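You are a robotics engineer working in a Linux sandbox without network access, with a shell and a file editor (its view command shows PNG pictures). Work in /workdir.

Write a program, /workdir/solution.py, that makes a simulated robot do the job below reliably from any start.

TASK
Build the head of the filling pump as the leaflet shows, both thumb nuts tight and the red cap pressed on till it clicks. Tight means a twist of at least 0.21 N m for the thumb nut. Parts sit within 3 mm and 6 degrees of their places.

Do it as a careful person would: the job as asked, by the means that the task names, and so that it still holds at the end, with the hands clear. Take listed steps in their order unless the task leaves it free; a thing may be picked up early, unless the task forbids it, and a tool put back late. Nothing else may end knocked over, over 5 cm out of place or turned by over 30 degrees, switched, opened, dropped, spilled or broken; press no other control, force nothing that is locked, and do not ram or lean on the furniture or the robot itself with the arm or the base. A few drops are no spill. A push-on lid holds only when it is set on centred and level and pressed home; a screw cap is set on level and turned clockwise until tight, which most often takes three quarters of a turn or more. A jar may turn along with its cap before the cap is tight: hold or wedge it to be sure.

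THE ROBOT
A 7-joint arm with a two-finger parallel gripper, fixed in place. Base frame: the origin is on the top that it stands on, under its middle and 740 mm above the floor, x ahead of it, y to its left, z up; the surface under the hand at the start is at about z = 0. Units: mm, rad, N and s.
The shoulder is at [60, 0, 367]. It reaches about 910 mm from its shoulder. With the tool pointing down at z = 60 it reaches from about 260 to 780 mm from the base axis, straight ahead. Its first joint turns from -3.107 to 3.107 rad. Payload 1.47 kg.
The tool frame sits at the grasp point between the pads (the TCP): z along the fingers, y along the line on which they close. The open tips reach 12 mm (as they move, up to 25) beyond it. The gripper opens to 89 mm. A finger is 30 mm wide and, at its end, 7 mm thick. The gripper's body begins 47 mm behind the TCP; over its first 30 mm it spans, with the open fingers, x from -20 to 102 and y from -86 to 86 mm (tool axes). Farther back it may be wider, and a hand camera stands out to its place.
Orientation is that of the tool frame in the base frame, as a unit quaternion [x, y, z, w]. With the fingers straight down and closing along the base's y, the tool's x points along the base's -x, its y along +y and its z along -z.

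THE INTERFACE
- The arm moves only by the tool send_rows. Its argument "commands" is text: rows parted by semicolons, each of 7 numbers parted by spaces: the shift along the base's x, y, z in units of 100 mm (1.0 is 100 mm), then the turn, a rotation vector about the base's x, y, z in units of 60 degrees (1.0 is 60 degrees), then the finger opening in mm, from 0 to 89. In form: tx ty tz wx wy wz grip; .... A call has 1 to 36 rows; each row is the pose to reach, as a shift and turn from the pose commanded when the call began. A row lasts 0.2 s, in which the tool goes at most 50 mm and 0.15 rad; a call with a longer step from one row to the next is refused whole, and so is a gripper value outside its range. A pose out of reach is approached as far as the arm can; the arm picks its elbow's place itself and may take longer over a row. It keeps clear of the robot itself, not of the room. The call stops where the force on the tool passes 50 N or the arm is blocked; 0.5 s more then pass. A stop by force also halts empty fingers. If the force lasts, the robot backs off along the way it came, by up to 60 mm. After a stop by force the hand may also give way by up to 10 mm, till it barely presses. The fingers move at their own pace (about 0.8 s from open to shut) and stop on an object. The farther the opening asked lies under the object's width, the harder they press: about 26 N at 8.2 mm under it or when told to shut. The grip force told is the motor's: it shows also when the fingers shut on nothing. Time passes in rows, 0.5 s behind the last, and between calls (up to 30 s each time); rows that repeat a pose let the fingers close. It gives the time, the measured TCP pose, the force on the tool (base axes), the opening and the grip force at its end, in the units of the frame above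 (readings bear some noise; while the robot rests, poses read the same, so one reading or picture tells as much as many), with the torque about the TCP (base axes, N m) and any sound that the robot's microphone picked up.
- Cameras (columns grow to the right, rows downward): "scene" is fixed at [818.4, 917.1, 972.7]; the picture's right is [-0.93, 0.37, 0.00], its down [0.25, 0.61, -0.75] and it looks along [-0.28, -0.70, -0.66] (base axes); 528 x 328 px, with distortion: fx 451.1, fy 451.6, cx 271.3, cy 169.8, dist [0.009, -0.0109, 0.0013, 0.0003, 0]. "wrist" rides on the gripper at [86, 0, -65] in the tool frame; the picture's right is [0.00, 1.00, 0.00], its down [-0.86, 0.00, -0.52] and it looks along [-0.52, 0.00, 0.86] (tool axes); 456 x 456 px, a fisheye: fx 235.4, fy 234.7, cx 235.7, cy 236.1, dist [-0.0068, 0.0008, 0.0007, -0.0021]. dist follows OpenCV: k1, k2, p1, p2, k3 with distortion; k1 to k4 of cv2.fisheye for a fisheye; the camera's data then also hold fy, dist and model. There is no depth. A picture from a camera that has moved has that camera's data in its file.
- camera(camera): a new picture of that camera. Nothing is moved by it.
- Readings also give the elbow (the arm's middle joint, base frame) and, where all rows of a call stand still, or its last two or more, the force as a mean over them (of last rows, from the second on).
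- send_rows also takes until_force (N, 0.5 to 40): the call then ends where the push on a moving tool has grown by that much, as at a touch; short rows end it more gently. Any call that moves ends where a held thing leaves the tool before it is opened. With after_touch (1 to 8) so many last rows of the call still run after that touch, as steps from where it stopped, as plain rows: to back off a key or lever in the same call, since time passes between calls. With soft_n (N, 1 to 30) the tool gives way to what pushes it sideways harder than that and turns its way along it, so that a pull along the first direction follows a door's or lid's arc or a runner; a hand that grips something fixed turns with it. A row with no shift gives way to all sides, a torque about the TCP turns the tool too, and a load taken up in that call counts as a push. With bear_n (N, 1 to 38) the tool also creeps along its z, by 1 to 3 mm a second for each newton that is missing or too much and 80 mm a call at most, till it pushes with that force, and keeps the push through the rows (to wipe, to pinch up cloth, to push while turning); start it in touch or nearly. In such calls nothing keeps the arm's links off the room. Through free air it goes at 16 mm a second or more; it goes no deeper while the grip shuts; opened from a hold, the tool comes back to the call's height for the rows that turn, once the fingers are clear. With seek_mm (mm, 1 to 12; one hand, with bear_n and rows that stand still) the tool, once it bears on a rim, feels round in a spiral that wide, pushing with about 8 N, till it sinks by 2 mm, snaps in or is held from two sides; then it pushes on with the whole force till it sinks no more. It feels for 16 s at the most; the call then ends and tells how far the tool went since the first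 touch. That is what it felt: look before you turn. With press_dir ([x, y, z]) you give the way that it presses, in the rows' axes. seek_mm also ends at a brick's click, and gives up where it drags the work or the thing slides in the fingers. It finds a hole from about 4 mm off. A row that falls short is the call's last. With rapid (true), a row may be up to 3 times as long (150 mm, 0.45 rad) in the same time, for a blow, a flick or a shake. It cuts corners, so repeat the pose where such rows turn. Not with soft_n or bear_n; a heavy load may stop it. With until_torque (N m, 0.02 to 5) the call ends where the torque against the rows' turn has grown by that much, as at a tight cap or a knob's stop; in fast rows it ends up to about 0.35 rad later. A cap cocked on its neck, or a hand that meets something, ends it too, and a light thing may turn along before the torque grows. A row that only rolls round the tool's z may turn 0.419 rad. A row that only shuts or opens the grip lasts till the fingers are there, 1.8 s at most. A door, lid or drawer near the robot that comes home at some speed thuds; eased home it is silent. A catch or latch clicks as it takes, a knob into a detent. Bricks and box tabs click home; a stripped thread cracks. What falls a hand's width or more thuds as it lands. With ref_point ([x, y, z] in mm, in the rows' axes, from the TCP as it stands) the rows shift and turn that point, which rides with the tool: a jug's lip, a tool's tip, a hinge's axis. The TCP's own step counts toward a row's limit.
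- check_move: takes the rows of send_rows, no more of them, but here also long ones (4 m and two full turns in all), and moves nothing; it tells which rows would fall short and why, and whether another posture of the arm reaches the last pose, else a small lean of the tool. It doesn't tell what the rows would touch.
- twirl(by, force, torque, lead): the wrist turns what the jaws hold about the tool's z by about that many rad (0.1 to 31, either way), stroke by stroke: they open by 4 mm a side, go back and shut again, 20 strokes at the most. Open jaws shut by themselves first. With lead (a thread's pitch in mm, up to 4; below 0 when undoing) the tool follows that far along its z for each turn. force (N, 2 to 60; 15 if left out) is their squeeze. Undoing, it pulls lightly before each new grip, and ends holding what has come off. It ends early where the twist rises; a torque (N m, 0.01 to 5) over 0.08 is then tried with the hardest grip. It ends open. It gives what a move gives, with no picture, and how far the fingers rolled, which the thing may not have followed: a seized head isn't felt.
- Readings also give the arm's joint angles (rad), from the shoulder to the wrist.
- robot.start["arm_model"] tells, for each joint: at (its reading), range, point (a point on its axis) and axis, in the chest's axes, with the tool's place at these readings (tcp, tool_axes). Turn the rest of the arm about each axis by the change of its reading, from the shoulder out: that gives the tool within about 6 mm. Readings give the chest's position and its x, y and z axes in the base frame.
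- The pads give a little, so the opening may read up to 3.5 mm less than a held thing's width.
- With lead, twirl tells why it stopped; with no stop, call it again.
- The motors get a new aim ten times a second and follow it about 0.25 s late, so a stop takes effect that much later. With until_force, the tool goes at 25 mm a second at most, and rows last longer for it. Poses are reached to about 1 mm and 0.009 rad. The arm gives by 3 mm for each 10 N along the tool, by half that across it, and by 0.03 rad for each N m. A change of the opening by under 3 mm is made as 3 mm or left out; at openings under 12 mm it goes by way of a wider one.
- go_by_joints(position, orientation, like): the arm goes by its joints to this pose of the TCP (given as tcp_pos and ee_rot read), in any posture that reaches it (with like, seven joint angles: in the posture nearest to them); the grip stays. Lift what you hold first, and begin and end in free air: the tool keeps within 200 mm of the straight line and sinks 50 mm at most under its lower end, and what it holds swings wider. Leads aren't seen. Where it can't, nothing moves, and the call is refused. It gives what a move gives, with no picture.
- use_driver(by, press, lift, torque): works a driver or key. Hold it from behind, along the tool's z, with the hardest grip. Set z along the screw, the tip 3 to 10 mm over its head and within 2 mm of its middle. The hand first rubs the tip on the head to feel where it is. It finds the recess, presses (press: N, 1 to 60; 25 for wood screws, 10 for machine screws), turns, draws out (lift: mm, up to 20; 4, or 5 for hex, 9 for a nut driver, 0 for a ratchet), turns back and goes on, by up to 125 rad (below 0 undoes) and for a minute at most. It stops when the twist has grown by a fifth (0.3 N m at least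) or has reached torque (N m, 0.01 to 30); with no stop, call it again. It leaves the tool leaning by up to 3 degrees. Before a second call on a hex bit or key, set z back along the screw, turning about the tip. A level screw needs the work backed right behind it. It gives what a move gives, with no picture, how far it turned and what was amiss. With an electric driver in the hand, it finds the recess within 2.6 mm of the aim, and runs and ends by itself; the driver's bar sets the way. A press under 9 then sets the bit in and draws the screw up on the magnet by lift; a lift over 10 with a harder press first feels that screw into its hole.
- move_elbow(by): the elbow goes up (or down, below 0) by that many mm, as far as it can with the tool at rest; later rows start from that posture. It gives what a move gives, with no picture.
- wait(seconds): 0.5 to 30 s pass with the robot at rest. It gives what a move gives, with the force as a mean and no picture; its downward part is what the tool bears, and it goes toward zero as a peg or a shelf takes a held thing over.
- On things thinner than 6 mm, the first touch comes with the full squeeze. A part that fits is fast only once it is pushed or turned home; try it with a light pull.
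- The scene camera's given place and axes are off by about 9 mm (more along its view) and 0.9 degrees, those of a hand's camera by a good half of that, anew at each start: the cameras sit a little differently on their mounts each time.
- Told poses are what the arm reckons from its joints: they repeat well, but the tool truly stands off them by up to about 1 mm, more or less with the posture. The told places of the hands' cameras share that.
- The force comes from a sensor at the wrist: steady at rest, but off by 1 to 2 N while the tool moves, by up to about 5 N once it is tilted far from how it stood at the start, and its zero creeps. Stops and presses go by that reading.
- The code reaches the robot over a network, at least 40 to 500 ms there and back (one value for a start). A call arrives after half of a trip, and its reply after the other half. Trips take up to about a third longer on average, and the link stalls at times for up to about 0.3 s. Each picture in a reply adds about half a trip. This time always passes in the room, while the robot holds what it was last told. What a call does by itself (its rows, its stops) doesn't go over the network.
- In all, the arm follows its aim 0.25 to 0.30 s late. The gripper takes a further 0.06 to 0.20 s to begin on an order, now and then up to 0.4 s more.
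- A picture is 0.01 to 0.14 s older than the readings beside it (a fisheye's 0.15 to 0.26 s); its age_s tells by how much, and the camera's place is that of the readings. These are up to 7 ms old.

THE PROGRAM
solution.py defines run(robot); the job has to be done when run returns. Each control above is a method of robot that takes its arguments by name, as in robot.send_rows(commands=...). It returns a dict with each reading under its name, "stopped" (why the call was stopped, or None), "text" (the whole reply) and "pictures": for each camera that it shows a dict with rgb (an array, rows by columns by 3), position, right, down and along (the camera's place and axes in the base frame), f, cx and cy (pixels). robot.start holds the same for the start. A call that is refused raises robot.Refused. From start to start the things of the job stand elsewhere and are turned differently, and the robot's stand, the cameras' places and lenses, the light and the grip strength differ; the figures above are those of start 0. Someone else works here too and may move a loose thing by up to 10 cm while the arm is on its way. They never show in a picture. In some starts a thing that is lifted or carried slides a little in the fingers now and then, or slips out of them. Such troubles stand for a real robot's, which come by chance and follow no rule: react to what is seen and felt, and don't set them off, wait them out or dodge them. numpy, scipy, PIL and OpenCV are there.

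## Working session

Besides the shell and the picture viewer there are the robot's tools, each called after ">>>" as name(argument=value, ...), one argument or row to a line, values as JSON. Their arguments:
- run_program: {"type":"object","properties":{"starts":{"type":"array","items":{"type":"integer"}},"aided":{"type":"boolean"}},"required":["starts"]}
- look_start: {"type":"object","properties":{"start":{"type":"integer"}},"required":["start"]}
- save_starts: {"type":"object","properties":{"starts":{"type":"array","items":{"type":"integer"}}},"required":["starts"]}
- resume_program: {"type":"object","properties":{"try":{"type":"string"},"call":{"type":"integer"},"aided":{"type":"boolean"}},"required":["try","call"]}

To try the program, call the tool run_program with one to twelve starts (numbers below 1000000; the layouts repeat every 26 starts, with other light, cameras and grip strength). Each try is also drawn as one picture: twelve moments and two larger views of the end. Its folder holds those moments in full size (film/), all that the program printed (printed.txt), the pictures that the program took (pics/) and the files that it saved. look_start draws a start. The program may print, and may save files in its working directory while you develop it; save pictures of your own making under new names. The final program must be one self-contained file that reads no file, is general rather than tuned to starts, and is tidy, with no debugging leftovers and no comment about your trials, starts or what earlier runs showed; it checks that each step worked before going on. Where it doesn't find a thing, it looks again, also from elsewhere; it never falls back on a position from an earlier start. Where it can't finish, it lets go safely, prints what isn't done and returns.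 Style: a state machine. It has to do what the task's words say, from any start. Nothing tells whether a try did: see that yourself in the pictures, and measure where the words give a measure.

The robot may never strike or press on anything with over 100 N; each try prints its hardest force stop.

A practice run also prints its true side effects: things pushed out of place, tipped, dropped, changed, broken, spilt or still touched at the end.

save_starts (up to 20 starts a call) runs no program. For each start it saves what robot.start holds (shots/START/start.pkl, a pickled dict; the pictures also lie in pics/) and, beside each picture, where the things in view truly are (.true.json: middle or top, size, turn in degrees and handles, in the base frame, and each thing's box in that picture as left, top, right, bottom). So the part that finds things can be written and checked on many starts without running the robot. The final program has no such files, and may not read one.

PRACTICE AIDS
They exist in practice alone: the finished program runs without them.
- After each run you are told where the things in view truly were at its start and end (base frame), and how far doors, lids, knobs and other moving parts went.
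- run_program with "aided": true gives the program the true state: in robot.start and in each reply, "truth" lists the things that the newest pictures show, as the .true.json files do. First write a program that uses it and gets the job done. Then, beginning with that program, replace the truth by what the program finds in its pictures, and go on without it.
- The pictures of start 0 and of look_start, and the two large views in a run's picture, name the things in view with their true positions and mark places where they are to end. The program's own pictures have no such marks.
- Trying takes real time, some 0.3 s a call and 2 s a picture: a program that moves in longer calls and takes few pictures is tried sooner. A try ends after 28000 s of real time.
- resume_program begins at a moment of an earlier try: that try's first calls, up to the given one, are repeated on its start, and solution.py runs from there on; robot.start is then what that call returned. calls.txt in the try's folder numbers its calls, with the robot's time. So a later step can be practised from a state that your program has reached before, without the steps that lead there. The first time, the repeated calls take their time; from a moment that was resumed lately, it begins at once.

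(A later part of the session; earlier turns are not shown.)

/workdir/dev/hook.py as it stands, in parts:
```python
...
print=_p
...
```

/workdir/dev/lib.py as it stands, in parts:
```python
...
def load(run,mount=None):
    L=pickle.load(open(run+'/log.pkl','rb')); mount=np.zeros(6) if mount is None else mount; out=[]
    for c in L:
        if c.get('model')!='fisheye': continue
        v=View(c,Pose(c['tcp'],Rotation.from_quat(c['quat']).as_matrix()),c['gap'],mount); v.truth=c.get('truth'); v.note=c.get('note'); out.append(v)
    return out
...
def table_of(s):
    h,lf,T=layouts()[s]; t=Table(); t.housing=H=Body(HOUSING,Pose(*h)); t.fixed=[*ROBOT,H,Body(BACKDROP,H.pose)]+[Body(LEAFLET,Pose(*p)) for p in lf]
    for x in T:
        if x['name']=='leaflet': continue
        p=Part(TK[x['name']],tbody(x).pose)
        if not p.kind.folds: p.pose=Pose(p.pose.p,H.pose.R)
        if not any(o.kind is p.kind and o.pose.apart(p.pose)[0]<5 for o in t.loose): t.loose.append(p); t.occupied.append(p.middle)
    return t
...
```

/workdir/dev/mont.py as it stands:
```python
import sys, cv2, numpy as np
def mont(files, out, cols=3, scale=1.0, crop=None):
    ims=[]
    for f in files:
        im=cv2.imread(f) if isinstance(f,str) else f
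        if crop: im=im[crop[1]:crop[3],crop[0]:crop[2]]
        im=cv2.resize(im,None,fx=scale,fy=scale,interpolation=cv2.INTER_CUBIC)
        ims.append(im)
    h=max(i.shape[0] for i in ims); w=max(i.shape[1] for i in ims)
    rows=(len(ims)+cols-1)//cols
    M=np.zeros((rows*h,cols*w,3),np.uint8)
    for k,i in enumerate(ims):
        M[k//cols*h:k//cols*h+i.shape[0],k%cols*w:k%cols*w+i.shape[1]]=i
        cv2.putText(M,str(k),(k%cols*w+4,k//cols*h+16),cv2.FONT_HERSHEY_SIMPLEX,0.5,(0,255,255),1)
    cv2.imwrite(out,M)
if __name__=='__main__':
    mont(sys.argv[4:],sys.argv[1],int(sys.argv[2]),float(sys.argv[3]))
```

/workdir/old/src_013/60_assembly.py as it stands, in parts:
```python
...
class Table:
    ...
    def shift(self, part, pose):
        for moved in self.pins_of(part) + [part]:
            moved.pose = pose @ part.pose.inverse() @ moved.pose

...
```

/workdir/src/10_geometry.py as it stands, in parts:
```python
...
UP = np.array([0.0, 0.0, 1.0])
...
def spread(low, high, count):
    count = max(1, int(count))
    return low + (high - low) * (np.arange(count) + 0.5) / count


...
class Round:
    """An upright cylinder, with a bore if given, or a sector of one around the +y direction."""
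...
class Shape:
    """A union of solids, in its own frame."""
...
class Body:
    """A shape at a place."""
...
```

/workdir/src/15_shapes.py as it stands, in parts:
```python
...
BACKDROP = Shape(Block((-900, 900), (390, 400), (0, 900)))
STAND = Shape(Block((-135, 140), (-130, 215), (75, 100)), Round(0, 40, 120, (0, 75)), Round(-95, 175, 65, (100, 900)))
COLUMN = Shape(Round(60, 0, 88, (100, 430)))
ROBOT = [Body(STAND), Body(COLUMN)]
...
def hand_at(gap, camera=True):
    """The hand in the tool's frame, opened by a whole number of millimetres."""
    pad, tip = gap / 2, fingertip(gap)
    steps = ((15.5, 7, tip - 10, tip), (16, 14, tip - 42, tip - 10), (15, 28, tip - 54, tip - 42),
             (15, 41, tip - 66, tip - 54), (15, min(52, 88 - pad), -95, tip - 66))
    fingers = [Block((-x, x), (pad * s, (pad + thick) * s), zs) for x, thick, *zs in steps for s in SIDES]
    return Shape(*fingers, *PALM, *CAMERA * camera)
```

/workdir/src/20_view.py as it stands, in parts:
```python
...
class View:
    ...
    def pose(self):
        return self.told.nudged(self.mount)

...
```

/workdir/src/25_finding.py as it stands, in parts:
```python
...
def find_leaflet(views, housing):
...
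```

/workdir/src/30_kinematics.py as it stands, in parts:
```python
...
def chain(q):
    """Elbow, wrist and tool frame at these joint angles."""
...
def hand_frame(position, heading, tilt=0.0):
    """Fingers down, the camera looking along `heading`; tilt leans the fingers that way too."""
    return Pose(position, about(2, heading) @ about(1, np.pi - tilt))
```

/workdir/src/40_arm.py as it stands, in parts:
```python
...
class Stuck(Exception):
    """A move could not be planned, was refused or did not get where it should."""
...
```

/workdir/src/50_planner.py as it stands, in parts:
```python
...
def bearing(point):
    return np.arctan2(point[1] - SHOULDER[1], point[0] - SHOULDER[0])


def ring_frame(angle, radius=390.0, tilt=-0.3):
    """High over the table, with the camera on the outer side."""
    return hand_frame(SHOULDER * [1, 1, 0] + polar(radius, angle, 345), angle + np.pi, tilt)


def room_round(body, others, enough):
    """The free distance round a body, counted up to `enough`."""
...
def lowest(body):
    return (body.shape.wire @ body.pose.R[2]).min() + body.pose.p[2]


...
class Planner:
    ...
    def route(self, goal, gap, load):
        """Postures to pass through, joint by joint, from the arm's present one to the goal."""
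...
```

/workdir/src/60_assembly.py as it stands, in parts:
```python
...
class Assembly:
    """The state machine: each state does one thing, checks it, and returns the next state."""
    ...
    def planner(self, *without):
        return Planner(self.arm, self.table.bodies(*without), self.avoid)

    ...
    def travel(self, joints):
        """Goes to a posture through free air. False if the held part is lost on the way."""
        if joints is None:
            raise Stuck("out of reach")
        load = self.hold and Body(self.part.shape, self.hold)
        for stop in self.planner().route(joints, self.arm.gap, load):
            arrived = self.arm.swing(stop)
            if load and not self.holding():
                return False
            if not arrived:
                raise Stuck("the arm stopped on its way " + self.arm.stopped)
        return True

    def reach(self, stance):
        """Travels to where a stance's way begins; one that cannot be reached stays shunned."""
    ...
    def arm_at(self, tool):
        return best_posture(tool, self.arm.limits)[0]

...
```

```bash
cd /workdir && cat src/00_head.py src/10_geometry.py src/15_shapes.py; grep -n "ROBOT\|COLUMN\|BACKDROP\|LEAFLET" src/*.py
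```

```text
import collections
import contextlib
import functools
import itertools

import cv2
import numpy as np
from scipy import ndimage, optimize
from scipy.spatial.transform import Rotation

# ---------------------------------------------------------------- geometry

UP = np.array([0.0, 0.0, 1.0])


def unit(v):
    v = np.asarray(v, float)
    return v / np.maximum(np.linalg.norm(v, axis=-1, keepdims=True), 1e-9)


def wrap(angle, period=2 * np.pi):
    return (angle + period / 2) % period - period / 2


def turn(vector):
    return Rotation.from_rotvec(vector).as_matrix()


def polar(radius, angle, z=0.0):
    angle = np.asarray(angle, float)
    return np.stack([radius * np.cos(angle), radius * np.sin(angle), z + 0 * angle], -1)


class Pose:
    """A rigid frame: origin p and axes R (as columns)."""

    def __init__(self, p=(0, 0, 0), R=None):
        self.p = np.array(p, float)
        self.R = np.eye(3) if R is None else np.array(R, float)

    @staticmethod
    def flat(x, y, z=0.0, yaw=0.0):
        return Pose((x, y, z), turn(UP * yaw))

    def __matmul__(self, other):
        return Pose(self(other.p), self.R @ other.R)

    def __call__(self, points):
        return np.asarray(points, float) @ self.R.T + self.p

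    def local(self, points):
        return (np.asarray(points, float) - self.p) @ self.R

    def inverse(self):
        return Pose(-self.p @ self.R, self.R.T)

    def shifted(self, by):
        return Pose(self.p + by, self.R)

    def nudged(self, step):
        """This frame shifted by step[:3] and turned by step[3:], both in its own axes."""
        return self @ Pose(step[:3], turn(step[3:]))

    def apart(self, other):
        """Distance and angle to another frame."""
        return np.linalg.norm(self.p - other.p), Rotation.from_matrix(self.R.T @ other.R).magnitude()

    @property
    def yaw(self):
        return np.arctan2(self.R[1, 0], self.R[0, 0])

    @property
    def lean(self):
        return np.arccos(np.clip(self.R[2, 2], -1, 1))


def between(a, b, share):
    twist = Rotation.from_matrix(b.R @ a.R.T).as_rotvec()
    return Pose(a.p + share * (b.p - a.p), turn(share * twist) @ a.R)


def strides(start, end, length, angle=0.06):
    """The frames that lead from start to end in steps of at most this length and angle."""
    count = int(np.max(np.divide(start.apart(end), (length, angle)))) + 1
    return [between(start, end, (i + 1) / count) for i in range(count)]


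def spread(low, high, count):
    count = max(1, int(count))
    return low + (high - low) * (np.arange(count) + 0.5) / count


def edge_rows(points, tangents, beside):
    """Edges are rows of a point, its tangent and a small step off the solid's flank."""
    return np.stack(np.broadcast_arrays(points, tangents, beside), 1)


class Block:
    """A box between limits on the axes of a frame, with upright holes (x, radius); `edges`: those that pictures show."""

    def __init__(self, xs, ys, zs, frame=Pose(), edges="top side foot", holes=()):
        low, high = np.sort([xs, ys, zs]).T
        self.frame = frame @ Pose((low + high) / 2)
        self.half = (high - low) / 2
        self.shown, self.holes = edges.split(), holes

    def distance(self, points):
        q = self.frame.local(points)
        x, y, z = np.moveaxis(np.abs(q) - self.half, -1, 0)
        outside = np.hypot(np.hypot(np.maximum(x, 0), np.maximum(y, 0)), np.maximum(z, 0))
        solid = outside + np.minimum(np.maximum(np.maximum(x, y), z), 0)
        holes = (radius - np.hypot(q[..., 0] - at, q[..., 1]) for at, radius in self.holes)
        return functools.reduce(np.maximum, holes, solid)

    def hides(self, points, eye):
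        start, ways = self.frame.local(eye), (points - eye) @ self.frame.R + 1e-9
        a, b = (-self.half - start) / ways, (self.half - start) / ways
        enter = functools.reduce(np.maximum, np.minimum(a, b).T, 0).T
        leave = functools.reduce(np.minimum, np.maximum(a, b).T, 1).T
        return enter < leave - 0.003

    def edges(self, eye, spacing):
        rows = []
        for axis in range(3):
            steps = spread(-1, 1, 2 * self.half[axis] / spacing)
            for signs in itertools.product((-1, 1), repeat=2):
                corner = np.insert(np.array(signs, float), axis, 0)
                if eye is None or ("foot", "side", "top")[int(corner[2]) + 1] in self.shown:
                    along = np.eye(3)[axis]
                    points = self.frame((corner + steps[:, None] * along) * self.half)
                    rows.append(edge_rows(points, self.frame.R @ along, self.frame.R @ (corner * [0.8, 0.8, -0.3])))
        return rows


class Round:
    """An upright cylinder, with a bore if given, or a sector of one around the +y direction."""

    def __init__(self, x, y, radius, zs, bore=0.0, span=np.pi, edges="top side foot"):
        self.centre = np.array([x, y, 0.0])
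        self.radius, self.zs, self.bore, self.span = radius, zs, bore, span
        self.shown = edges.split()

    def distance(self, points):
        q = points - self.centre
        r = np.hypot(q[..., 0], q[..., 1])
        across = np.maximum(r - self.radius, self.bore - r) if self.bore else r - self.radius
        if self.span < np.pi:
            across = np.maximum(across, (np.abs(np.arctan2(q[..., 0], q[..., 1])) - self.span) * r)
        along = np.maximum(q[..., 2] - self.zs[1], self.zs[0] - q[..., 2])
        return np.hypot(np.maximum(across, 0), np.maximum(along, 0)) + np.minimum(np.maximum(across, along), 0)

    def hides(self, points, eye):
        start, ways = eye - self.centre, points - eye + 1e-9
        flat = (ways[..., :2] ** 2).sum(-1)
        nearest = -(ways[..., :2] @ start[:2]) / flat
        half = np.sqrt(np.maximum(nearest ** 2 + ((self.radius - 0.15) ** 2 - start[:2] @ start[:2]) / flat, 0))
        a, b = ((z - start[2]) / ways[..., 2] for z in self.zs)
        enter = np.maximum(np.maximum(nearest - half, np.minimum(a, b)), 0)
        leave = np.minimum(np.minimum(nearest + half, np.maximum(a, b)), 0.997)
        hidden = enter < leave
        if self.bore:
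            steps = np.linspace(enter[hidden], leave[hidden], 14)[1:-1, :, None]
            hidden[hidden] = self.distance(eye + steps * ways[hidden]).min(0) < -0.15
        return hidden

    def edges(self, eye, spacing):
        rows = []
        for end, z, inward in (("foot", self.zs[0], 0.3), ("top", self.zs[1], -0.3)):
            for radius, outward in ((self.radius, 0.8), (self.bore, -0.8)):
                if radius and (eye is None or end in self.shown):
                    a = np.pi / 2 + spread(-self.span, self.span, max(12, 2 * self.span * radius / spacing))
                    rows.append(edge_rows(self.centre + polar(radius, a, z), polar(1, a + np.pi / 2),
                                          polar(outward, a, inward)))
        flanks = np.pi / 2 + spread(-self.span, self.span, 6) if eye is None else self.horizon(eye)
        heights = spread(*self.zs, np.ptp(self.zs) / spacing)[:, None] * UP
        return rows + [edge_rows(self.centre + polar(self.radius, a) + heights, UP, polar(0.8, a)) for a in flanks]

    def horizon(self, eye):
        """The angles at which the flank turns away from the eye, and those at which polished metal shows streaks."""
        dx, dy, _ = eye - self.centre
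        half = np.arccos(min(1, self.radius / max(np.hypot(dx, dy), 1e-6)))
        if "side" not in self.shown or half < 0.5:
            return []
        shares = np.outer((1, 0.4, 0.13) if "streaks" in self.shown else 1, (-1, 1)).ravel()
        return [a for a in np.arctan2(dy, dx) + shares * half if abs(wrap(a - np.pi / 2)) <= self.span]


class Shape:
    """A union of solids, in its own frame."""

    def __init__(self, *solids, spacing=2.5):
        self.solids, self.spacing = solids, spacing
        wires = [np.concatenate(solid.edges(None, 5.0)) for solid in solids]
        self.all_edges = np.concatenate(wires)
        self.wire = self.all_edges[:, 0].copy()
        self.boxes = [(edges[:, 0].min(0) - 1, edges[:, 0].max(0) + 1) for edges in [self.all_edges, *wires]]
        self.middle = np.mean(self.boxes[0], axis=0)
        self.radius = np.linalg.norm(self.wire - self.middle, axis=1).max()

    def nearest(self, points, enough):
        """The least distance of the points, counted up to `enough`."""
        for solid, (low, high) in zip([None, *self.solids], self.boxes):
            x, y, z = (np.abs(points - (low + high) / 2) < (high - low) / 2 + enough).T
            near = points[x & y & z]
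            if solid is None:
                points = near
            elif len(near):
                enough = min(enough, solid.distance(near).min())
            if not len(points):
                break
        return enough

    def distance(self, points):
        return np.min([solid.distance(points) for solid in self.solids], axis=0)

    def hides(self, points, eye):
        return np.any([solid.hides(points, eye) for solid in self.solids], axis=0)

    def edges(self, eye):
        """The edges that show from the eye: not hidden, and not buried where two solids join."""
        edges = np.concatenate([rows for solid in self.solids for rows in solid.edges(eye, self.spacing)])
        edges = edges[self.distance(edges[:, 0] + edges[:, 2]) > -0.1]
        return edges[~self.hides(edges[:, 0], eye)]


class Body:
    """A shape at a place."""

    def __init__(self, shape, pose=Pose()):
        self.shape, self.pose = shape, pose

    @property
    def middle(self):
        return self.pose(self.shape.middle)

    def distance(self, points):
        return self.shape.distance(self.pose.local(points))

    def hides(self, points, eye):
        rays, line = unit(points - eye), self.middle - eye
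        hidden = line @ line - np.maximum(rays @ line, 0) ** 2 < (self.shape.radius + 1) ** 2
        if hidden.any():
            hidden[hidden] = self.shape.hides(self.pose.local(points[hidden]), self.pose.local(eye))
        return hidden

    def clearance(self, other, enough):
        """The free distance to another body, counted up to `enough`."""
        if np.linalg.norm(self.middle - other.middle) < self.shape.radius + other.shape.radius + enough:
            for a, b in ((self, other), (other, self)):
                enough = b.shape.nearest((b.pose.inverse() @ a.pose)(a.shape.wire), enough)
        return enough
# ---------------------------------------------------------------- what things look like

SOCKETS = np.radians([-90, 30, 150])
SOCKET_RADIUS = 26.0
STUDS = (-66.0, 66.0)
FRAME_Y = -64.0
DECK = 70.0
DISC = 76.0
COVER_TOP = 6.0
NUT_WIDTH = 28.5
SIDES = (-1, 1)

CASE = Block((-98.7, 98.7), (-83.6, 83.6), (0, DECK), edges="top")
CASE_CORNERS = np.array([(x, y, 0) for x in (-100, 100) for y in (-85, 85)])
HOUSING = Shape(
    CASE,
    Block((-121, 121), (-13, 13), (0, 7), edges=""),
    Round(0, 0, 37, (DECK, DISC), edges="top"),
    *[Round(*polar(SOCKET_RADIUS, a)[:2], 8.5, (DISC, 86), bore=5.3, edges="top side") for a in SOCKETS],
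    Round(0, 0, 5, (DISC, 149), edges="side"),
    *[Round(x, 0, 3.6, (DECK, 150.5), edges="top side") for x in STUDS],
    *[Block((-38.3, 38.3), (FRAME_Y + 9.5 * s, FRAME_Y + 12.5 * s), (DECK, 78.5), edges="top") for s in SIDES],
    *[Block((35.3 * s, 38.3 * s), (FRAME_Y - 12.5, FRAME_Y + 12.5), (DECK, 78.5), edges="top") for s in SIDES],
    spacing=4.0)
LEAFLET = Shape(Block((-210, 210), (0, 303), (-3, 0), Pose((0, -95.5, 3.5), turn([1.05, 0, 0])), edges="top"),
                Block((-210, 210), (-95.5, 96.5), (0, 3), edges="top"), spacing=10.0)
BACKDROP = Shape(Block((-900, 900), (390, 400), (0, 900)))
STAND = Shape(Block((-135, 140), (-130, 215), (75, 100)), Round(0, 40, 120, (0, 75)), Round(-95, 175, 65, (100, 900)))
COLUMN = Shape(Round(60, 0, 88, (100, 430)))
ROBOT = [Body(STAND), Body(COLUMN)]

PIN_HOLES = (-40.0, 0.0, 40.0)
PIN_FOOT = 4.0
PIN_BLOCK = Shape(Block((-60, 60), (-18, 18), (0, 16)), spacing=4.0)
PIN = Shape(Round(0, 0, 5, (1, 43), edges="top side foot streaks"), Round(0, 0, 4, (0, 44), edges="top foot"), spacing=2.0)
ROLLER = Shape(Round(0, 0, 13, (0, 22), bore=5.2))
STAR = Shape(Round(0, 0, 12, (0, 18), bore=5.2),
             *[Round(*polar(SOCKET_RADIUS, a)[:2], 9.6, (0, 8), bore=5.2) for a in SOCKETS],
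             *[Block((9, 19), (-6, 6), (0, 8), Pose.flat(0, 0, 0, a), edges="top foot") for a in SOCKETS])
TRACK = Shape(Round(0, 0, 57, (0, 58), bore=43, span=np.pi / 2),
              *[Round(x, 0, 12, (0, 58), bore=4.6) for x in STUDS], spacing=4.0)
GUIDE = Shape(Block((-35, 35), (-9, 9), (0, 22)), Block((-18.2, 18.2), (-9, 9), (22, 42), edges="top side"),
              *[Block((26 * s, 35 * s), (-9, 9), (22, 42), edges="top side") for s in SIDES])
LUGS = Shape(*[Block((-6, 6), (27 * s, 55 * s), (6, 20)) for s in SIDES])
COVER = Shape(Block((-84, 84), (-60, 60), (0, COVER_TOP), edges="top", holes=[(0, 6.0), *[(x, 4.6) for x in STUDS]]),
              *LUGS.solids, spacing=4.0)
NUT = Shape(Round(0, 0, 14.5, (6, 16), bore=3.6), Round(0, 0, 8, (0, 6), bore=3.6, edges="side foot"))
CAP = Shape(Round(0, 0, 11, (0, 16.5), bore=5.0), Round(0, 0, 8.5, (16.5, 20), edges="top"))


def fingertip(gap):
    """How far the fingertips reach beyond the TCP at an opening."""
    return np.sqrt(55 ** 2 - ((gap - 18) / 2) ** 2) - 30.0


def fingertip_corners(gap):
    return [(x, y * s, fingertip(gap)) for x in (-15.5, 15.5) for y in (gap / 2, gap / 2 + 7) for s in SIDES]


PALM = [Block((-23, 23), (-55, 55), (-78, -46)), Block((-42, 42), (-56, 56), (-165, -76)),
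        Block((-62, -34), (-22, 22), (-129, -84)), Block((-49, 49), (-49, 49), (-250, -165))]
CAMERA = [Block((70, 118), (-21, 21), (-111, -62)), Block((37, 104), (-16, 16), (-144, -91))]


@functools.cache
def hand_at(gap, camera=True):
    """The hand in the tool's frame, opened by a whole number of millimetres."""
    pad, tip = gap / 2, fingertip(gap)
    steps = ((15.5, 7, tip - 10, tip), (16, 14, tip - 42, tip - 10), (15, 28, tip - 54, tip - 42),
             (15, 41, tip - 66, tip - 54), (15, min(52, 88 - pad), -95, tip - 66))
    fingers = [Block((-x, x), (pad * s, (pad + thick) * s), zs) for x, thick, *zs in steps for s in SIDES]
    return Shape(*fingers, *PALM, *CAMERA * camera)
src/15_shapes.py:25:LEAFLET = Shape(Block((-210, 210), (0, 303), (-3, 0), Pose((0, -95.5, 3.5), turn([1.05, 0, 0])), edges="top"),
src/15_shapes.py:27:BACKDROP = Shape(Block((-900, 900), (390, 400), (0, 900)))
src/15_shapes.py:29:COLUMN = Shape(Round(60, 0, 88, (100, 430)))
src/15_shapes.py:30:ROBOT = [Body(STAND), Body(COLUMN)]
src/25_finding.py:19:    chart = Chart(views, centre, reach, cell, ROBOT)
src/25_finding.py:50:            figures = figures + settle(HOUSING, views, lambda f, view: frames(figures + f, view), play, ROBOT, reaches)
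src/25_finding.py:67:    found = chart.matches(LEAFLET, Pose.flat(0, 0, 0, housing.pose.yaw - 0.4), 0.8, wanted, 4)
src/25_finding.py:68:    bodies = [Body(LEAFLET, fit_on_level(LEAFLET, pose, views, [housing])) for _, pose in found]
src/25_finding.py:128:    busy = [body for body in bodies if body.shape in (LEAFLET, BACKDROP, STAND, COLUMN)]
src/25_finding.py:212:    props = [body for body in bodies if body.shape not in (LEAFLET, BACKDROP, COLUMN)]
src/50_planner.py:79:                                         for body in self.bodies if body.shape is not COLUMN)) - 50
src/55_table.py:21:        self.fixed, self.loose, self.fitted = list(ROBOT), [], []
src/60_assembly.py:230:        table.fixed = [*ROBOT, housing]
src/60_assembly.py:238:        table.fixed += filter(None, [Body(BACKDROP, pose), find_leaflet(self.views, housing)])
```

>>> save_starts(
  starts=[204],
)

```text
shots/204: start.pkl, pics/000_scene.true.json, pics/000_wrist.true.json
```

```bash
cd /workdir && ls shots | tr '\n' ' '; echo; for f in runs/0[123]*/trace.txt; do head -1 $f | awk -v f=$f '{print f, $0}'; done | awk '{print $7,$8,$9}' | tr -d '[]' | sort -n -k3 | awk 'NR<=6{print} {l[NR]=$0} END{for(i=NR-3;i<=NR;i++)print l[i]; print NR}'; grep -l "passed its limit" runs/0[123]*/trace.txt
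```

```text
0 1 10 11 12 13 14 15 16 17 18 19 2 20 204 21 22 23 24 25 3 4 5 6 7 8 9 
tcp 335 -376
tcp 274 -359
tcp 304 -356
tcp 345 -324
tcp 363 -317
tcp 388 -282
tcp 315 410
tcp 336 415
tcp 283 442
tcp 242 459
140
runs/031_start180/trace.txt
runs/031_start187/trace.txt
runs/035_start204/trace.txt
```

```bash
cd /workdir && grep "passed its limit" runs/031_start187/trace.txt runs/031_start180/trace.txt | cut -c1-200 | head; for f in runs/0[123]*/trace.txt; do head -1 $f; done | grep survey | sed 's/.*tcp//' | tr -d '[]' | awk '{print $1,$2,$3}' | sort -n -k3 | awk 'NR<=4{print} {l[NR]=$0} END{for(i=NR-3;i<=NR;i++)print l[i]; print NR}'
cat > dev/t120.py <<'E'
from lib import *
class Rb:
    class Refused(Exception): pass
def mk(s):
    r=Rb(); r.start=pickle.load(open(f'shots/{s}/start.pkl','rb')); return Assembly(r)
for s in [204]+list(range(26)):
    a=mk(s); side=-1 if bearing(a.arm.tool.p)>0 else 1
    g=a.arm_at(ring_frame(side*np.radians(-80),tilt=-0.3))
    R=a.planner().route(g,89,None); Q=[a.arm.joints]+R
    low=min(lowest(Body(hand_at(89),chain(q)[2])) for x,y in itertools.pairwise(Q) for q in np.linspace(x,y,20))
    print(s,a.arm.tool.p,a.arm.joints,len(R),'low %.0f'%low, 'yaw %.0f'%np.degrees(a.arm.tool.yaw))
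    if s==204:
        for q in R: print('   ',q,chain(q)[2].p)
E
OMP_NUM_THREADS=1 timeout 300 python dev/t120.py
```

```text
runs/031_start187/trace.txt:550  998    send_rows  [475.9 -27.4 180.2] F [-2.8 0.9 -0.6] T [-0.110 0.090 0.010] gap 28.1 23.2 stopped in row 4: the force on the tool passed its limit at    
runs/031_start187/trace.txt:572 1041    send_rows  [476.4 -28.2 182.8] F [0.1 0.1 4.7] T [-0.140 0.040 0.000] gap 17.9 0.5 stopped in row 4: the force on the tool passed its limit at    
runs/031_start187/trace.txt:632 1170    send_rows  [476.1 -27.4 179.7] F [-0.5 1.6 -0.4] T [-0.080 0.130 0.010] gap 28.1 22.7 stopped in row 4: the force on the tool passed its limit at    
runs/031_start180/trace.txt:249  587    go_by_joints  [291.3 170.2 43.6] F [-1.0 0.2 5.5] T [-0.030 -0.020 0.000] gap 22.1 0.0 the force on the tool passed its limit at 50 N (the readings   
runs/031_start180/trace.txt:249  587 Setback: the arm stopped on its way the force on the tool passed its limit at 50 N (the readings are from after the stop); the commanded pose is now the measured o
runs/031_start180/trace.txt:251  591    go_by_joints  [271.0 157.0 27.7] F [0.2 -1.2 6.0] T [-0.030 -0.060 -0.050] gap 22.8 0.0 the force on the tool passed its limit at 59 N (the readings   
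runs/031_start180/trace.txt:251  591 Setback: the arm stopped on its way the force on the tool passed its limit at 59 N (the readings are from after the stop); the commanded pose is now the measured o
runs/031_start180/trace.txt:253  594    go_by_joints  [263.9 158.0 28.6] F [-1.6 -1.4 6.8] T [0.120 0.080 0.020] gap 20.5 0.4 the force on the tool passed its limit at 62 N (the readings   
runs/031_start180/trace.txt:253  594 Setback: the arm stopped on its way the force on the tool passed its limit at 62 N (the readings are from after the stop); the commanded pose is now the measured o
runs/031_start180/trace.txt:255  598    go_by_joints  [266.9 149.1 29.0] F [0.0 -1.3 7.0] T [0.000 -0.060 -0.020] gap 20.8 0.1 the force on the tool passed its limit at 75 N (the readings   
494 -5 328
242 459 329
307 -258 330
413 84 331
376 112 435
181 307 436
385 -69 437
376 106 438
131
204 [367.4 -51.9 379.3] [ 1.15 -1.08 -0.84  2.35 -0.72  1.66 -2.56] 5 low 127 yaw 180
    [ 0.2  -0.59 -0.06  2.4  -0.69  1.34 -2.66] [395.56 -94.91 431.03]
    [-0.74 -0.1   0.71  2.45 -0.66  1.03 -2.75] [ 417.37 -124.54  244.95]
    [-1.68  0.39  1.48  2.5  -0.62  0.71 -2.85] [444.59 -64.71 170.  ]
    [-1.53 -0.05  0.73  2.53 -0.32  0.75 -1.42] [ 287.46 -293.01  189.87]
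    [-1.38 -0.5  -0.02  2.56 -0.01  0.79  0.01] [ 127.72 -384.08  345.  ]
0 [ 383.2 -259.6  393.9] [-0.79 -0.22  0.1   2.08  0.02  1.28  2.44] 1 low 329 yaw 180
1 [349.  160.9 384.7] [ 1.02 -0.56 -0.41  2.34 -0.22  1.33 -2.42] 1 low 329 yaw -180
2 [368.2 -16.  438.4] [-1.31 -0.96  0.73  2.2   0.59  1.73  2.42] 1 low 329 yaw 180
3 [341.5 364.9 369.6] [ 0.83 -0.05  0.08  1.98  0.01  1.22 -2.23] 1 low 329 yaw 180
4 [385.7  -5.3 436. ] [ 1.3  -0.95 -0.79  2.16 -0.62  1.73 -2.48] 5 low 135 yaw 180
5 [ 432.9 -163.7  346.2] [-0.94 -0.25  0.49  2.21  0.13  1.15  2.62] 1 low 327 yaw 180
6 [374.4 115.4 415.9] [ 1.19 -0.64 -0.62  2.23 -0.36  1.46 -2.43] 1 low 329 yaw 180
7 [379.5  97.9 413.8] [ 1.16 -0.65 -0.63  2.24 -0.37  1.46 -2.47] 1 low 329 yaw 180
8 [408.9 215.8 372.5] [ 0.88 -0.24 -0.3   2.15 -0.07  1.22 -2.53] 1 low 329 yaw -180
9 [461.6 -31.9 337.9] [ 1.44  1.07 -2.    2.17  0.93  1.61  2.3 ] 3 low 125 yaw 180
10 [ 409.9 -230.7  332.2] [-0.62 -0.17  0.04  2.21  0.01  1.1   2.55] 1 low 320 yaw -180
11 [ 446.2 -123.   368. ] [-1.8  -0.81  1.11  2.12  0.71  1.49  2.22] 2 low 329 yaw -180
12 [118.7 423.2 348.4] [ 1.35 -0.15  0.08  2.15  0.01  1.15 -1.72] 1 low 328 yaw 180
13 [458.1 -64.  367.2] [-1.67 -0.86  1.11  2.12  0.75  1.52  2.34] 2 low 329 yaw -180
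14 [402.9 204.  349.2] [ 0.99 -0.27 -0.41  2.24 -0.12  1.16 -2.5 ] 1 low 327 yaw 180
15 [419.1 204.8 365.4] [ 1.09 -0.24 -0.52  2.15 -0.13  1.21 -2.51] 1 low 329 yaw 180
16 [ 437.1 -177.1  408.6] [-0.89 -0.23  0.4   2.03  0.09  1.33  2.62] 1 low 329 yaw 180
17 [450.7 -12.3 346.7] [ 1.36 -0.78 -1.09  2.22 -0.68  1.4  -2.58] 4 low 329 yaw 180
18 [425.1  85.7 388.4] [ 1.51 -0.75 -0.95  2.17 -0.59  1.48 -2.37] 1 low 329 yaw 180
19 [ 400.2 -133.8  382.5] [-0.48 -0.38  0.09  2.26  0.04  1.27  2.73] 1 low 329 yaw -180
20 [367.9 -37.9 395.2] [ 1.2  -1.07 -0.81  2.31 -0.69  1.7  -2.52] 5 low 127 yaw 180
21 [472.4  27.  363.5] [ 1.5  -0.69 -1.13  2.12 -0.63  1.4  -2.55] 2 low 329 yaw -180
22 [390.4  18.9 426.8] [ 1.27 -0.86 -0.79  2.18 -0.56  1.64 -2.49] 1 low 329 yaw -180
23 [365.2 141.5 401.6] [ 1.11 -0.58 -0.53  2.28 -0.28  1.39 -2.42] 1 low 329 yaw 180
24 [ 378.1 -266.9  401.2] [-0.81 -0.22  0.1   2.06  0.02  1.3   2.42] 1 low 329 yaw 180
25 [368.7 151.5 437.6] [ 0.98 -0.51 -0.4   2.16 -0.19  1.46 -2.49] 1 low 329 yaw -180
```

```bash
cd /workdir && grep -n "passed its limit" runs/031_start187/trace.txt | cut -c1-40; awk '$1>=535 && $1<=575' runs/031_start187/trace.txt | cut -c1-210; sed -n 1,75p src/25_finding.py
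```

```text
486:550  998    send_rows  [475.9 -27.4 
511:572 1041    send_rows  [476.4 -28.2 
577:632 1170    send_rows  [476.1 -27.4 
535  963   pic 119
537  966   pic 120
539  971   pic 121
541  974   pic 122
541  974    spot [473 -29 161] sight b nut 0.66 [474 -28 149] l0 off (1, 0) | b nut 0.48 [474 -28 151] l0 off (2, 0) | b nut 0.45 [474 -28 150] l0 off (1, 0)
541  974    truth ('b nut', (474.0, -27.0, 149.0), 0)
541  974    add thumb nut [474 -28 149] zaxis [0.0 0.0 1.0] b 0.26
541  974    cpu 10
541  974 == choose 10 tcp [498 -5 259]
541  974 == approach 10 tcp [498 -5 259]
541  974    thumb nut [474.3 -27.9 149.2] cost 1.53 tilt 0 tips [-0.0 6.0 4.0] w 28.5 ways 1 1 q [0.04 -0.08 -0.10 2.32 -0.01 0.90 -0.06]
544  989   pic 123
544  989    follow thumb nut True [473 -29 149] [-0.9 -0.9 0.0] s 0.66
545  993 == grasp 10 tcp [479 -29 170]
546  993   pic 124
546  993    follow thumb nut True [473 -28 149] [-0.1 0.7 0.0] s 0.62
550  998    send_rows  [475.9 -27.4 180.2] F [-2.8 0.9 -0.6] T [-0.110 0.090 0.010] gap 28.1 23.2 stopped in row 4: the force on the tool passed its limit at    
550  998 == carry 10 tcp [476 -27 180]
551  998   pic 125
551  998    hold thumb nut d [0.27 -0.42 11.98] [-0.0 0.0 -0.0] s 0.53 ('true-est', '[3.7 -0.9 -2.3]', 'tilt', 0)
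552  999    go_by_joints  [482.5 -28.5 198.6] F [0.7 -0.1 0.9] T [0.030 0.100 0.010] gap 17.9 0.1 the held thing left the tool; the commanded pose is now the    
552  999 == lose 10 tcp [482 -28 199]
554 1002 Setback: the thumb nut slipped out
554 1002 == choose 10 tcp [479 -28 245]
554 1002 == inspect 10 tcp [479 -28 245]
557 1005   pic 126
559 1009   pic 127
561 1014   pic 128
563 1017   pic 129
563 1017    spot [477 -29 162] sight b nut 0.69 [474 -28 149] l0 off (1, 0) | b nut 0.51 [474 -28 151] l0 off (2, 0) | b nut 0.39 [474 -28 149] l0 off (1, 0)
563 1017    truth ('b nut', (474.0, -27.0, 149.0), 0)
563 1017    add thumb nut [474 -28 149] zaxis [0.0 0.0 1.0] b 0.29
563 1017    cpu 10
563 1017 == choose 10 tcp [503 -4 261]
563 1017 == approach 10 tcp [503 -4 261]
563 1017    thumb nut [474.3 -27.9 149.2] cost 1.53 tilt 0 tips [-0.0 6.0 4.0] w 28.5 ways 1 1 q [0.04 -0.08 -0.10 2.32 -0.01 0.90 -0.06]
566 1031   pic 130
566 1031    follow thumb nut True [473 -29 149] [-1.2 -0.8 0.0] s 0.61
567 1036 == grasp 10 tcp [479 -29 169]
568 1036   pic 131
568 1036    follow thumb nut True [472 -28 149] [-0.7 0.6 0.0] s 0.57
572 1041    send_rows  [476.4 -28.2 182.8] F [0.1 0.1 4.7] T [-0.140 0.040 0.000] gap 17.9 0.5 stopped in row 4: the force on the tool passed its limit at    
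572 1041 == carry 10 tcp [476 -28 183]
572 1041 == lose 10 tcp [476 -28 183]
574 1044 Setback: the thumb nut slipped out
574 1044 == choose 10 tcp [474 -28 230]
574 1044 == inspect 10 tcp [474 -28 230]
# ---------------------------------------------------------------- finding things

def slid(pose, figures):
    """A frame shifted over the table and turned about the upright."""
    return Pose(pose.p + [figures[0], figures[1], 0], turn(UP * figures[2]) @ pose.R)


def fit_on_level(shape, pose, views, others, play=(4, 4, 0.1), reaches=(4, 3, 2, 1.5, 1.5)):
    return slid(pose, settle(shape, views, lambda figures, view: (slid(pose, figures), view.pose), play, others, reaches))


def support(body, views, others):
    """How well the views bear the body's edges out (-1 to 1), and how many edge points they show."""
    agreement = np.concatenate([view.agreement(body, others) for view in views])
    return agreement.sum() / (len(agreement) + 5), len(agreement)


def find_housing(views, centre, reach, cell):
    chart = Chart(views, centre, reach, cell, ROBOT)
    edges, _, seen = chart.layer(DISC)
    busy = ndimage.uniform_filter(np.abs(edges), int(60 / cell)) > 0.2
    found = chart.matches(HOUSING, Pose(), 2 * np.pi, busy & seen, 1)
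    return Body(HOUSING, found[0][1]) if found and found[0][0] > 0.27 else None


def calibrate(spot, near, far):
    """The least support of the near views, and the housing's frame and camera's mounting that make all views agree."""
    play = np.array([10, 10, 0.1, 4, 4, 4, 0.008, 0.008, 0.008])
    marks = HOUSING.wire[::20]
    singles = [(view, body.pose) for view in near if (body := find_housing([view], spot, 150, 2.0))]
    groups = [[(view, other) for view, other in singles if np.all(np.less(pose.apart(other), (35, 0.25)))]
              for _, pose in singles]
    if not groups:
        return 0.0, None, None
    group = max(groups, key=len)
    targets = [(view, view.pixels(pose(marks), view.told)) for view, pose in group]

    def frames(figures, view):
        return slid(group[0][1], figures), view.told.nudged(figures[3:])

    def misfit(figures, depth):
        misses = [3 * figures / play, [100 * (figures[5] - depth)]]
        for view, pixels in targets:
            pose, camera = frames(figures, view)
            misses.append(0.2 * (view.pixels(pose(marks), camera) - pixels).ravel())
        return np.concatenate(misses)

    def refined(figures, views):
        for reaches in ((5, 4, 3, 3), (3, 2, 2, 1.5)):
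            figures = figures + settle(HOUSING, views, lambda f, view: frames(figures + f, view), play, ROBOT, reaches)
        return figures

    def clarity(figures):
        housing = Body(HOUSING, slid(group[0][1], figures))
        return min(view.accord(*view.trace(view.outline(housing), *frames(figures, view))).mean() for view in near)

    rough = [optimize.least_squares(misfit, depth * np.eye(9)[5], x_scale=play, loss="soft_l1", args=[depth]).x
             for depth in range(-21, 22, 7)]
    best = refined(max((refined(figures, near) for figures in rough), key=clarity), near + far)
    return clarity(best), slid(group[0][1], best), best[3:]


def find_leaflet(views, housing):
    chart = Chart(views, housing.pose((0, 200, 0)), 450, 4.0, [housing])
    behind = housing.pose.local(chart.points())
    wanted = (np.abs(behind[..., 0]) < 220) & (np.abs(behind[..., 1] - 290) < 90)
    found = chart.matches(LEAFLET, Pose.flat(0, 0, 0, housing.pose.yaw - 0.4), 0.8, wanted, 4)
    bodies = [Body(LEAFLET, fit_on_level(LEAFLET, pose, views, [housing])) for _, pose in found]
    return max(bodies, key=lambda body: support(body, views, [housing])[0], default=None)


def closure(body, views, others):
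    closed, shown = np.transpose([view.closure(body, others) for view in views])
    return closed @ shown / max(shown @ shown, 1)
```

View /workdir/runs/035_start205/film.png

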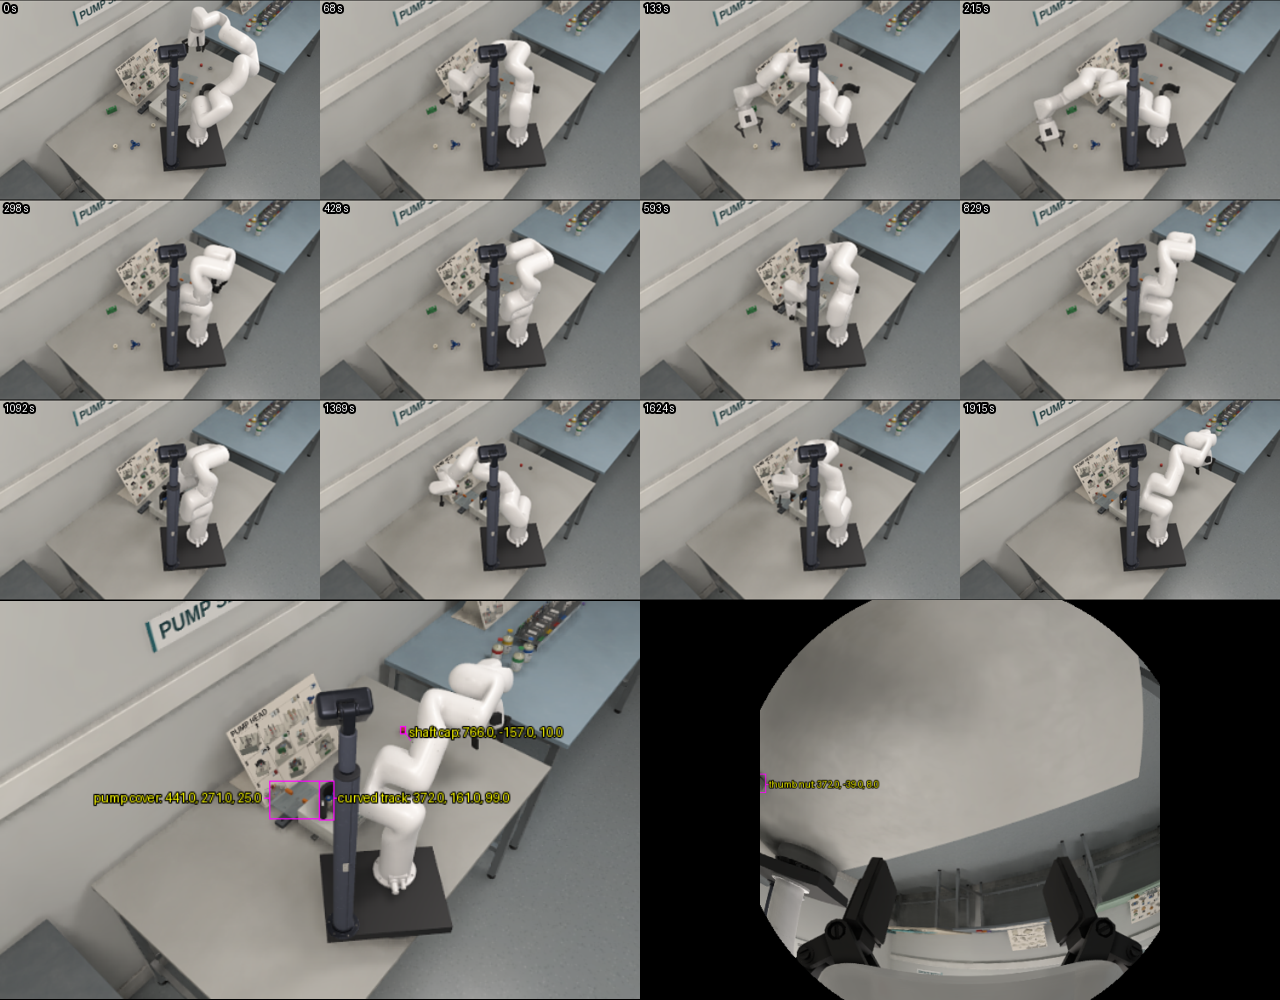

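```bash
cd /workdir && python - <<'E'
import re
def sub(f,a,b):
    s=open(f).read(); assert s.count(a)==1,(f,a); open(f,'w').write(s.replace(a,b))
sub('src/15_shapes.py','''ROBOT = [Body(STAND), Body(COLUMN)]
''','''ROBOT = [Body(STAND), Body(COLUMN)]
# Whatever may stand on the table before it has been looked at, all round the robot or round the pump.
UNSEEN = Shape(Round(0, 0, 1200, (0, 270), bore=190))
''')
sub('src/55_table.py','self.fixed, self.loose, self.fitted = list(ROBOT), [], []','self.fixed, self.loose, self.fitted = [*ROBOT, Body(UNSEEN)], [], []')
sub('src/60_assembly.py','''        table.fixed = [*ROBOT, housing]
''','''        table.fixed = [*ROBOT, housing, Body(UNSEEN, housing.pose)]
''')
sub('src/60_assembly.py','''        table.fixed += filter(None, [Body(BACKDROP, pose), find_leaflet(self.views, housing)])
''','''        table.fixed = [*ROBOT, housing, Body(BACKDROP, pose), *filter(None, [find_leaflet(self.views, housing)])]
''')
sub('src/60_assembly.py','''            if not arrived:
                raise Stuck("the arm stopped on its way " + self.arm.stopped)
''','''            if not arrived:
                reason = self.arm.stopped
                self.arm.shift(60 * UP, 10.0, until_force=10)
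                raise Stuck("the arm stopped on its way " + reason)
''')
E
cat > dev/t120.py <<'E'
from lib import *
class Rb:
    class Refused(Exception): pass
def mk(s):
    r=Rb(); r.start=pickle.load(open(f'shots/{s}/start.pkl','rb')); return Assembly(r)
def go(a,g,T):
    t0=time.time()
    try: R=a.planner().route(g,89,None)
    except Stuck: return 'STUCK'
    Q=[a.arm.joints]+R; a.arm.joints=g; a.arm.tool=chain(g)[2]
    H=[Body(hand_at(89),chain(q)[2]) for x,y in itertools.pairwise(Q) for q in np.linspace(x,y,12)]
    return '%d/%.0f/%.0f'%(len(R),min(map(lowest,H)),min(room_round(h,T,200.0) for h in H))
for s in eval(sys.argv[1]):
    a=mk(s); t=table_of(s%26); T=t.fixed[2:]; side=-1 if bearing(a.arm.tool.p)>0 else 1; t0=time.time()
    out=[go(a,a.arm_at(ring_frame(side*x,tilt=-0.3)),T) for x in np.radians([-80,-40,0,40,80])]
    q=a.arm.joints
    out+=['(']+[go(a,a.arm_at(ring_frame(side*x,tilt=-0.1)),T) for x in np.radians([60,20,-20,-60])]+[')']
    a.arm.joints=q
    h=t.housing; a.table.fixed=[*ROBOT,h,Body(UNSEEN,h.pose)]
    out+=[go(a,a.arm_at(hand_frame(h.pose.p+z*UP,bearing(h.pose.p)+x)),T) for x,z in zip(spread(0,2*np.pi,4),(225,255,225,255))]
    out+=['|',go(a,a.arm_at(ring_frame(side*np.radians(-80),tilt=-0.3)),T)]
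    print(s,*out,'%.1fs'%(time.time()-t0),flush=True)
E
OMP_NUM_THREADS=1 timeout 500 python dev/t120.py '[204]+list(range(26))'
```

```text
204 4/329/199 1/329/200 1/329/179 1/329/179 1/329/200 ( 1/329/200 1/332/200 1/332/182 1/332/184 ) 3/213/75 1/213/75 1/213/75 1/213/75 | 3/243/93 5.3s
0 1/329/158 1/329/167 1/329/167 1/329/180 1/329/200 ( 1/329/200 1/332/188 1/332/183 1/332/150 ) 3/213/75 1/213/75 1/213/75 1/213/75 | 3/243/93 3.6s
1 1/329/200 1/329/200 1/329/179 1/329/178 1/329/188 ( 1/329/200 1/332/182 1/332/181 1/332/200 ) 2/213/75 1/213/75 1/213/75 1/213/75 | 3/243/93 2.1s
2 1/329/200 1/329/168 1/329/168 1/329/182 1/329/200 ( 1/329/200 1/332/200 1/332/183 1/332/151 ) 3/213/75 1/213/75 1/213/75 1/213/75 | 3/243/93 3.7s
3 1/329/200 1/329/180 1/329/180 1/329/200 1/329/200 ( 1/329/200 1/332/200 1/332/184 1/332/183 ) 4/213/75 1/213/75 1/213/75 1/213/75 | 2/243/93 2.0s
4 4/329/181 1/329/167 1/329/168 1/329/180 1/329/200 ( 1/329/200 1/332/190 1/332/182 1/332/151 ) 3/213/75 1/213/75 1/213/75 1/213/75 | 3/243/93 3.1s
5 1/327/184 1/329/195 1/329/180 1/329/181 1/329/200 ( 1/329/200 1/332/200 1/332/183 1/332/183 ) 3/213/75 1/213/75 1/213/75 1/213/75 | 3/243/93 3.3s
6 1/329/200 1/329/196 1/329/151 1/329/151 1/329/200 ( 1/329/200 1/332/158 1/332/134 1/332/157 ) 3/213/75 1/213/75 1/213/75 1/213/75 | 2/243/93 2.6s
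7 1/329/200 1/329/179 1/329/179 1/329/198 1/329/200 ( 1/329/200 1/332/200 1/332/184 1/332/181 ) 3/213/75 1/213/75 1/213/75 1/213/75 | 2/243/93 1.9s
8 1/329/200 1/329/200 1/329/181 1/329/180 1/329/195 ( 1/329/200 1/332/183 1/332/183 1/332/200 ) 3/213/75 1/213/75 1/213/75 1/213/75 | 3/243/93 1.6s
9 STUCK STUCK STUCK STUCK STUCK ( STUCK STUCK STUCK STUCK ) 3/123/20 1/213/65 1/213/65 1/213/65 | 3/243/99 6.1s
10 1/320/178 1/329/194 1/329/180 1/329/181 1/329/200 ( 1/329/200 1/332/200 1/332/183 1/332/183 ) 3/213/75 1/213/75 1/213/75 1/213/75 | 3/243/93 2.3s
11 2/329/200 1/329/200 1/329/179 1/329/179 1/329/200 ( 1/329/200 1/332/200 1/332/182 1/332/184 ) 3/213/75 1/213/75 1/213/75 1/213/75 | 3/243/93 3.1s
12 1/328/200 1/329/188 1/329/188 1/329/200 1/329/200 ( 1/329/200 1/332/200 1/332/191 1/332/189 ) 3/213/68 1/213/68 1/213/68 1/213/68 | 2/243/97 2.6s
13 2/329/175 1/329/196 1/329/151 1/329/151 1/329/200 ( 1/329/200 1/332/157 1/332/134 1/332/158 ) 3/213/63 1/213/63 1/213/63 1/213/63 | 2/243/102 1.6s
14 1/327/192 1/329/200 1/329/189 1/329/197 1/329/200 ( 1/329/200 1/332/200 1/332/182 1/332/190 ) 3/213/72 1/213/72 1/213/71 1/213/72 | 3/243/94 1.9s
15 1/329/200 1/329/200 1/329/179 1/329/178 1/329/188 ( 1/329/200 1/332/182 1/332/181 1/332/200 ) 2/213/75 1/213/75 1/213/75 1/213/75 | 3/243/93 1.6s
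16 1/329/200 1/329/200 1/329/198 1/329/179 1/329/179 ( 1/329/200 1/332/181 1/332/183 1/332/200 ) 2/213/75 1/213/75 1/213/75 1/213/75 | 3/243/93 1.8s
17 4/329/166 1/329/199 1/329/172 1/329/172 1/329/200 ( 1/329/200 1/332/173 1/332/166 1/332/182 ) 3/213/65 1/213/65 1/213/65 1/213/65 | 3/243/99 2.2s
18 1/329/200 1/329/187 1/329/187 1/329/200 1/329/200 ( 1/329/200 1/332/200 1/332/190 1/332/189 ) 3/213/68 1/213/68 1/213/68 1/213/68 | 2/243/97 2.3s
19 1/329/200 1/329/200 1/329/181 1/329/180 1/329/195 ( 1/329/200 1/332/183 1/332/183 1/332/200 ) 3/213/63 1/213/63 1/213/63 1/213/63 | 3/243/102 1.8s
20 4/329/200 1/329/200 1/329/196 1/329/188 1/329/199 ( 1/329/200 1/332/190 1/332/184 1/332/200 ) 3/213/72 1/213/72 1/213/71 1/213/72 | 3/243/94 4.6s
21 2/329/200 1/329/200 1/329/178 1/329/168 1/329/167 ( 1/329/162 1/332/150 1/332/181 1/332/194 ) 3/213/75 1/213/75 1/213/75 1/213/75 | 3/243/93 2.8s
22 1/329/200 1/329/200 1/329/179 1/329/179 1/329/200 ( 1/329/200 1/332/184 1/332/182 1/332/200 ) 3/213/75 1/213/75 1/213/75 1/213/75 | 3/243/93 2.5s
23 1/329/200 1/329/189 1/329/180 1/329/187 1/329/200 ( 1/329/200 1/332/200 1/332/182 1/332/182 ) 3/213/64 1/213/64 1/213/64 1/213/64 | 2/243/102 3.0s
24 1/329/200 1/329/199 1/329/188 1/329/196 1/329/200 ( 1/329/200 1/332/200 1/332/185 1/332/190 ) 3/213/65 1/213/65 1/213/65 1/213/65 | 3/243/99 3.3s
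25 1/329/200 1/329/200 1/329/179 1/329/179 1/329/200 ( 1/329/200 1/332/184 1/332/182 1/332/200 ) 3/213/75 1/213/75 1/213/75 1/213/75 | 3/243/93 1.8s
```

>>> save_starts(
  starts=[140,141,142,143,144,145,146,147,148,149,150,151,152,153,154,155,156,157,158,159],
)

```text
shots/140: start.pkl, pics/000_scene.true.json, pics/000_wrist.true.json
shots/141: start.pkl, pics/000_scene.true.json, pics/000_wrist.true.json
shots/142: start.pkl, pics/000_scene.true.json, pics/000_wrist.true.json
shots/143: start.pkl, pics/000_scene.true.json, pics/000_wrist.true.json
shots/144: start.pkl, pics/000_scene.true.json, pics/000_wrist.true.json
shots/145: start.pkl, pics/000_scene.true.json, pics/000_wrist.true.json
shots/146: start.pkl, pics/000_scene.true.json, pics/000_wrist.true.json
shots/147: start.pkl, pics/000_scene.true.json, pics/000_wrist.true.json
shots/148: start.pkl, pics/000_scene.true.json, pics/000_wrist.true.json
shots/149: start.pkl, pics/000_scene.true.json, pics/000_wrist.true.json
shots/150: start.pkl, pics/000_scene.true.json, pics/000_wrist.true.json
shots/151: start.pkl, pics/000_scene.true.json, pics/000_wrist.true.json
shots/152: start.pkl, pics/000_scene.true.json, pics/000_wrist.true.json
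shots/153: start.pkl, pics/000_scene.true.json, pics/000_wrist.true.json
shots/154: start.pkl, pics/000_scene.true.json, pics/000_wrist.true.json
shots/155: start.pkl, pics/000_scene.true.json, pics/000_wrist.true.json
shots/156: start.pkl, pics/000_scene.true.json, pics/000_wrist.true.json
shots/157: start.pkl, pics/000_scene.true.json, pics/000_wrist.true.json
shots/158: start.pkl, pics/000_scene.true.json, pics/000_wrist.true.json
shots/159: start.pkl, pics/000_scene.true.json, pics/000_wrist.true.json
```

>>> save_starts(
  starts=[160,161,162,163,164,165,166,167,168,169,170,171,172,173,174,175,176,177,178,179],
)

```text
shots/160: start.pkl, pics/000_scene.true.json, pics/000_wrist.true.json
shots/161: start.pkl, pics/000_scene.true.json, pics/000_wrist.true.json
shots/162: start.pkl, pics/000_scene.true.json, pics/000_wrist.true.json
shots/163: start.pkl, pics/000_scene.true.json, pics/000_wrist.true.json
shots/164: start.pkl, pics/000_scene.true.json, pics/000_wrist.true.json
shots/165: start.pkl, pics/000_scene.true.json, pics/000_wrist.true.json
shots/166: start.pkl, pics/000_scene.true.json, pics/000_wrist.true.json
shots/167: start.pkl, pics/000_scene.true.json, pics/000_wrist.true.json
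shots/168: start.pkl, pics/000_scene.true.json, pics/000_wrist.true.json
shots/169: start.pkl, pics/000_scene.true.json, pics/000_wrist.true.json
shots/170: start.pkl, pics/000_scene.true.json, pics/000_wrist.true.json
shots/171: start.pkl, pics/000_scene.true.json, pics/000_wrist.true.json
shots/172: start.pkl, pics/000_scene.true.json, pics/000_wrist.true.json
shots/173: start.pkl, pics/000_scene.true.json, pics/000_wrist.true.json
shots/174: start.pkl, pics/000_scene.true.json, pics/000_wrist.true.json
shots/175: start.pkl, pics/000_scene.true.json, pics/000_wrist.true.json
shots/176: start.pkl, pics/000_scene.true.json, pics/000_wrist.true.json
shots/177: start.pkl, pics/000_scene.true.json, pics/000_wrist.true.json
shots/178: start.pkl, pics/000_scene.true.json, pics/000_wrist.true.json
shots/179: start.pkl, pics/000_scene.true.json, pics/000_wrist.true.json
```

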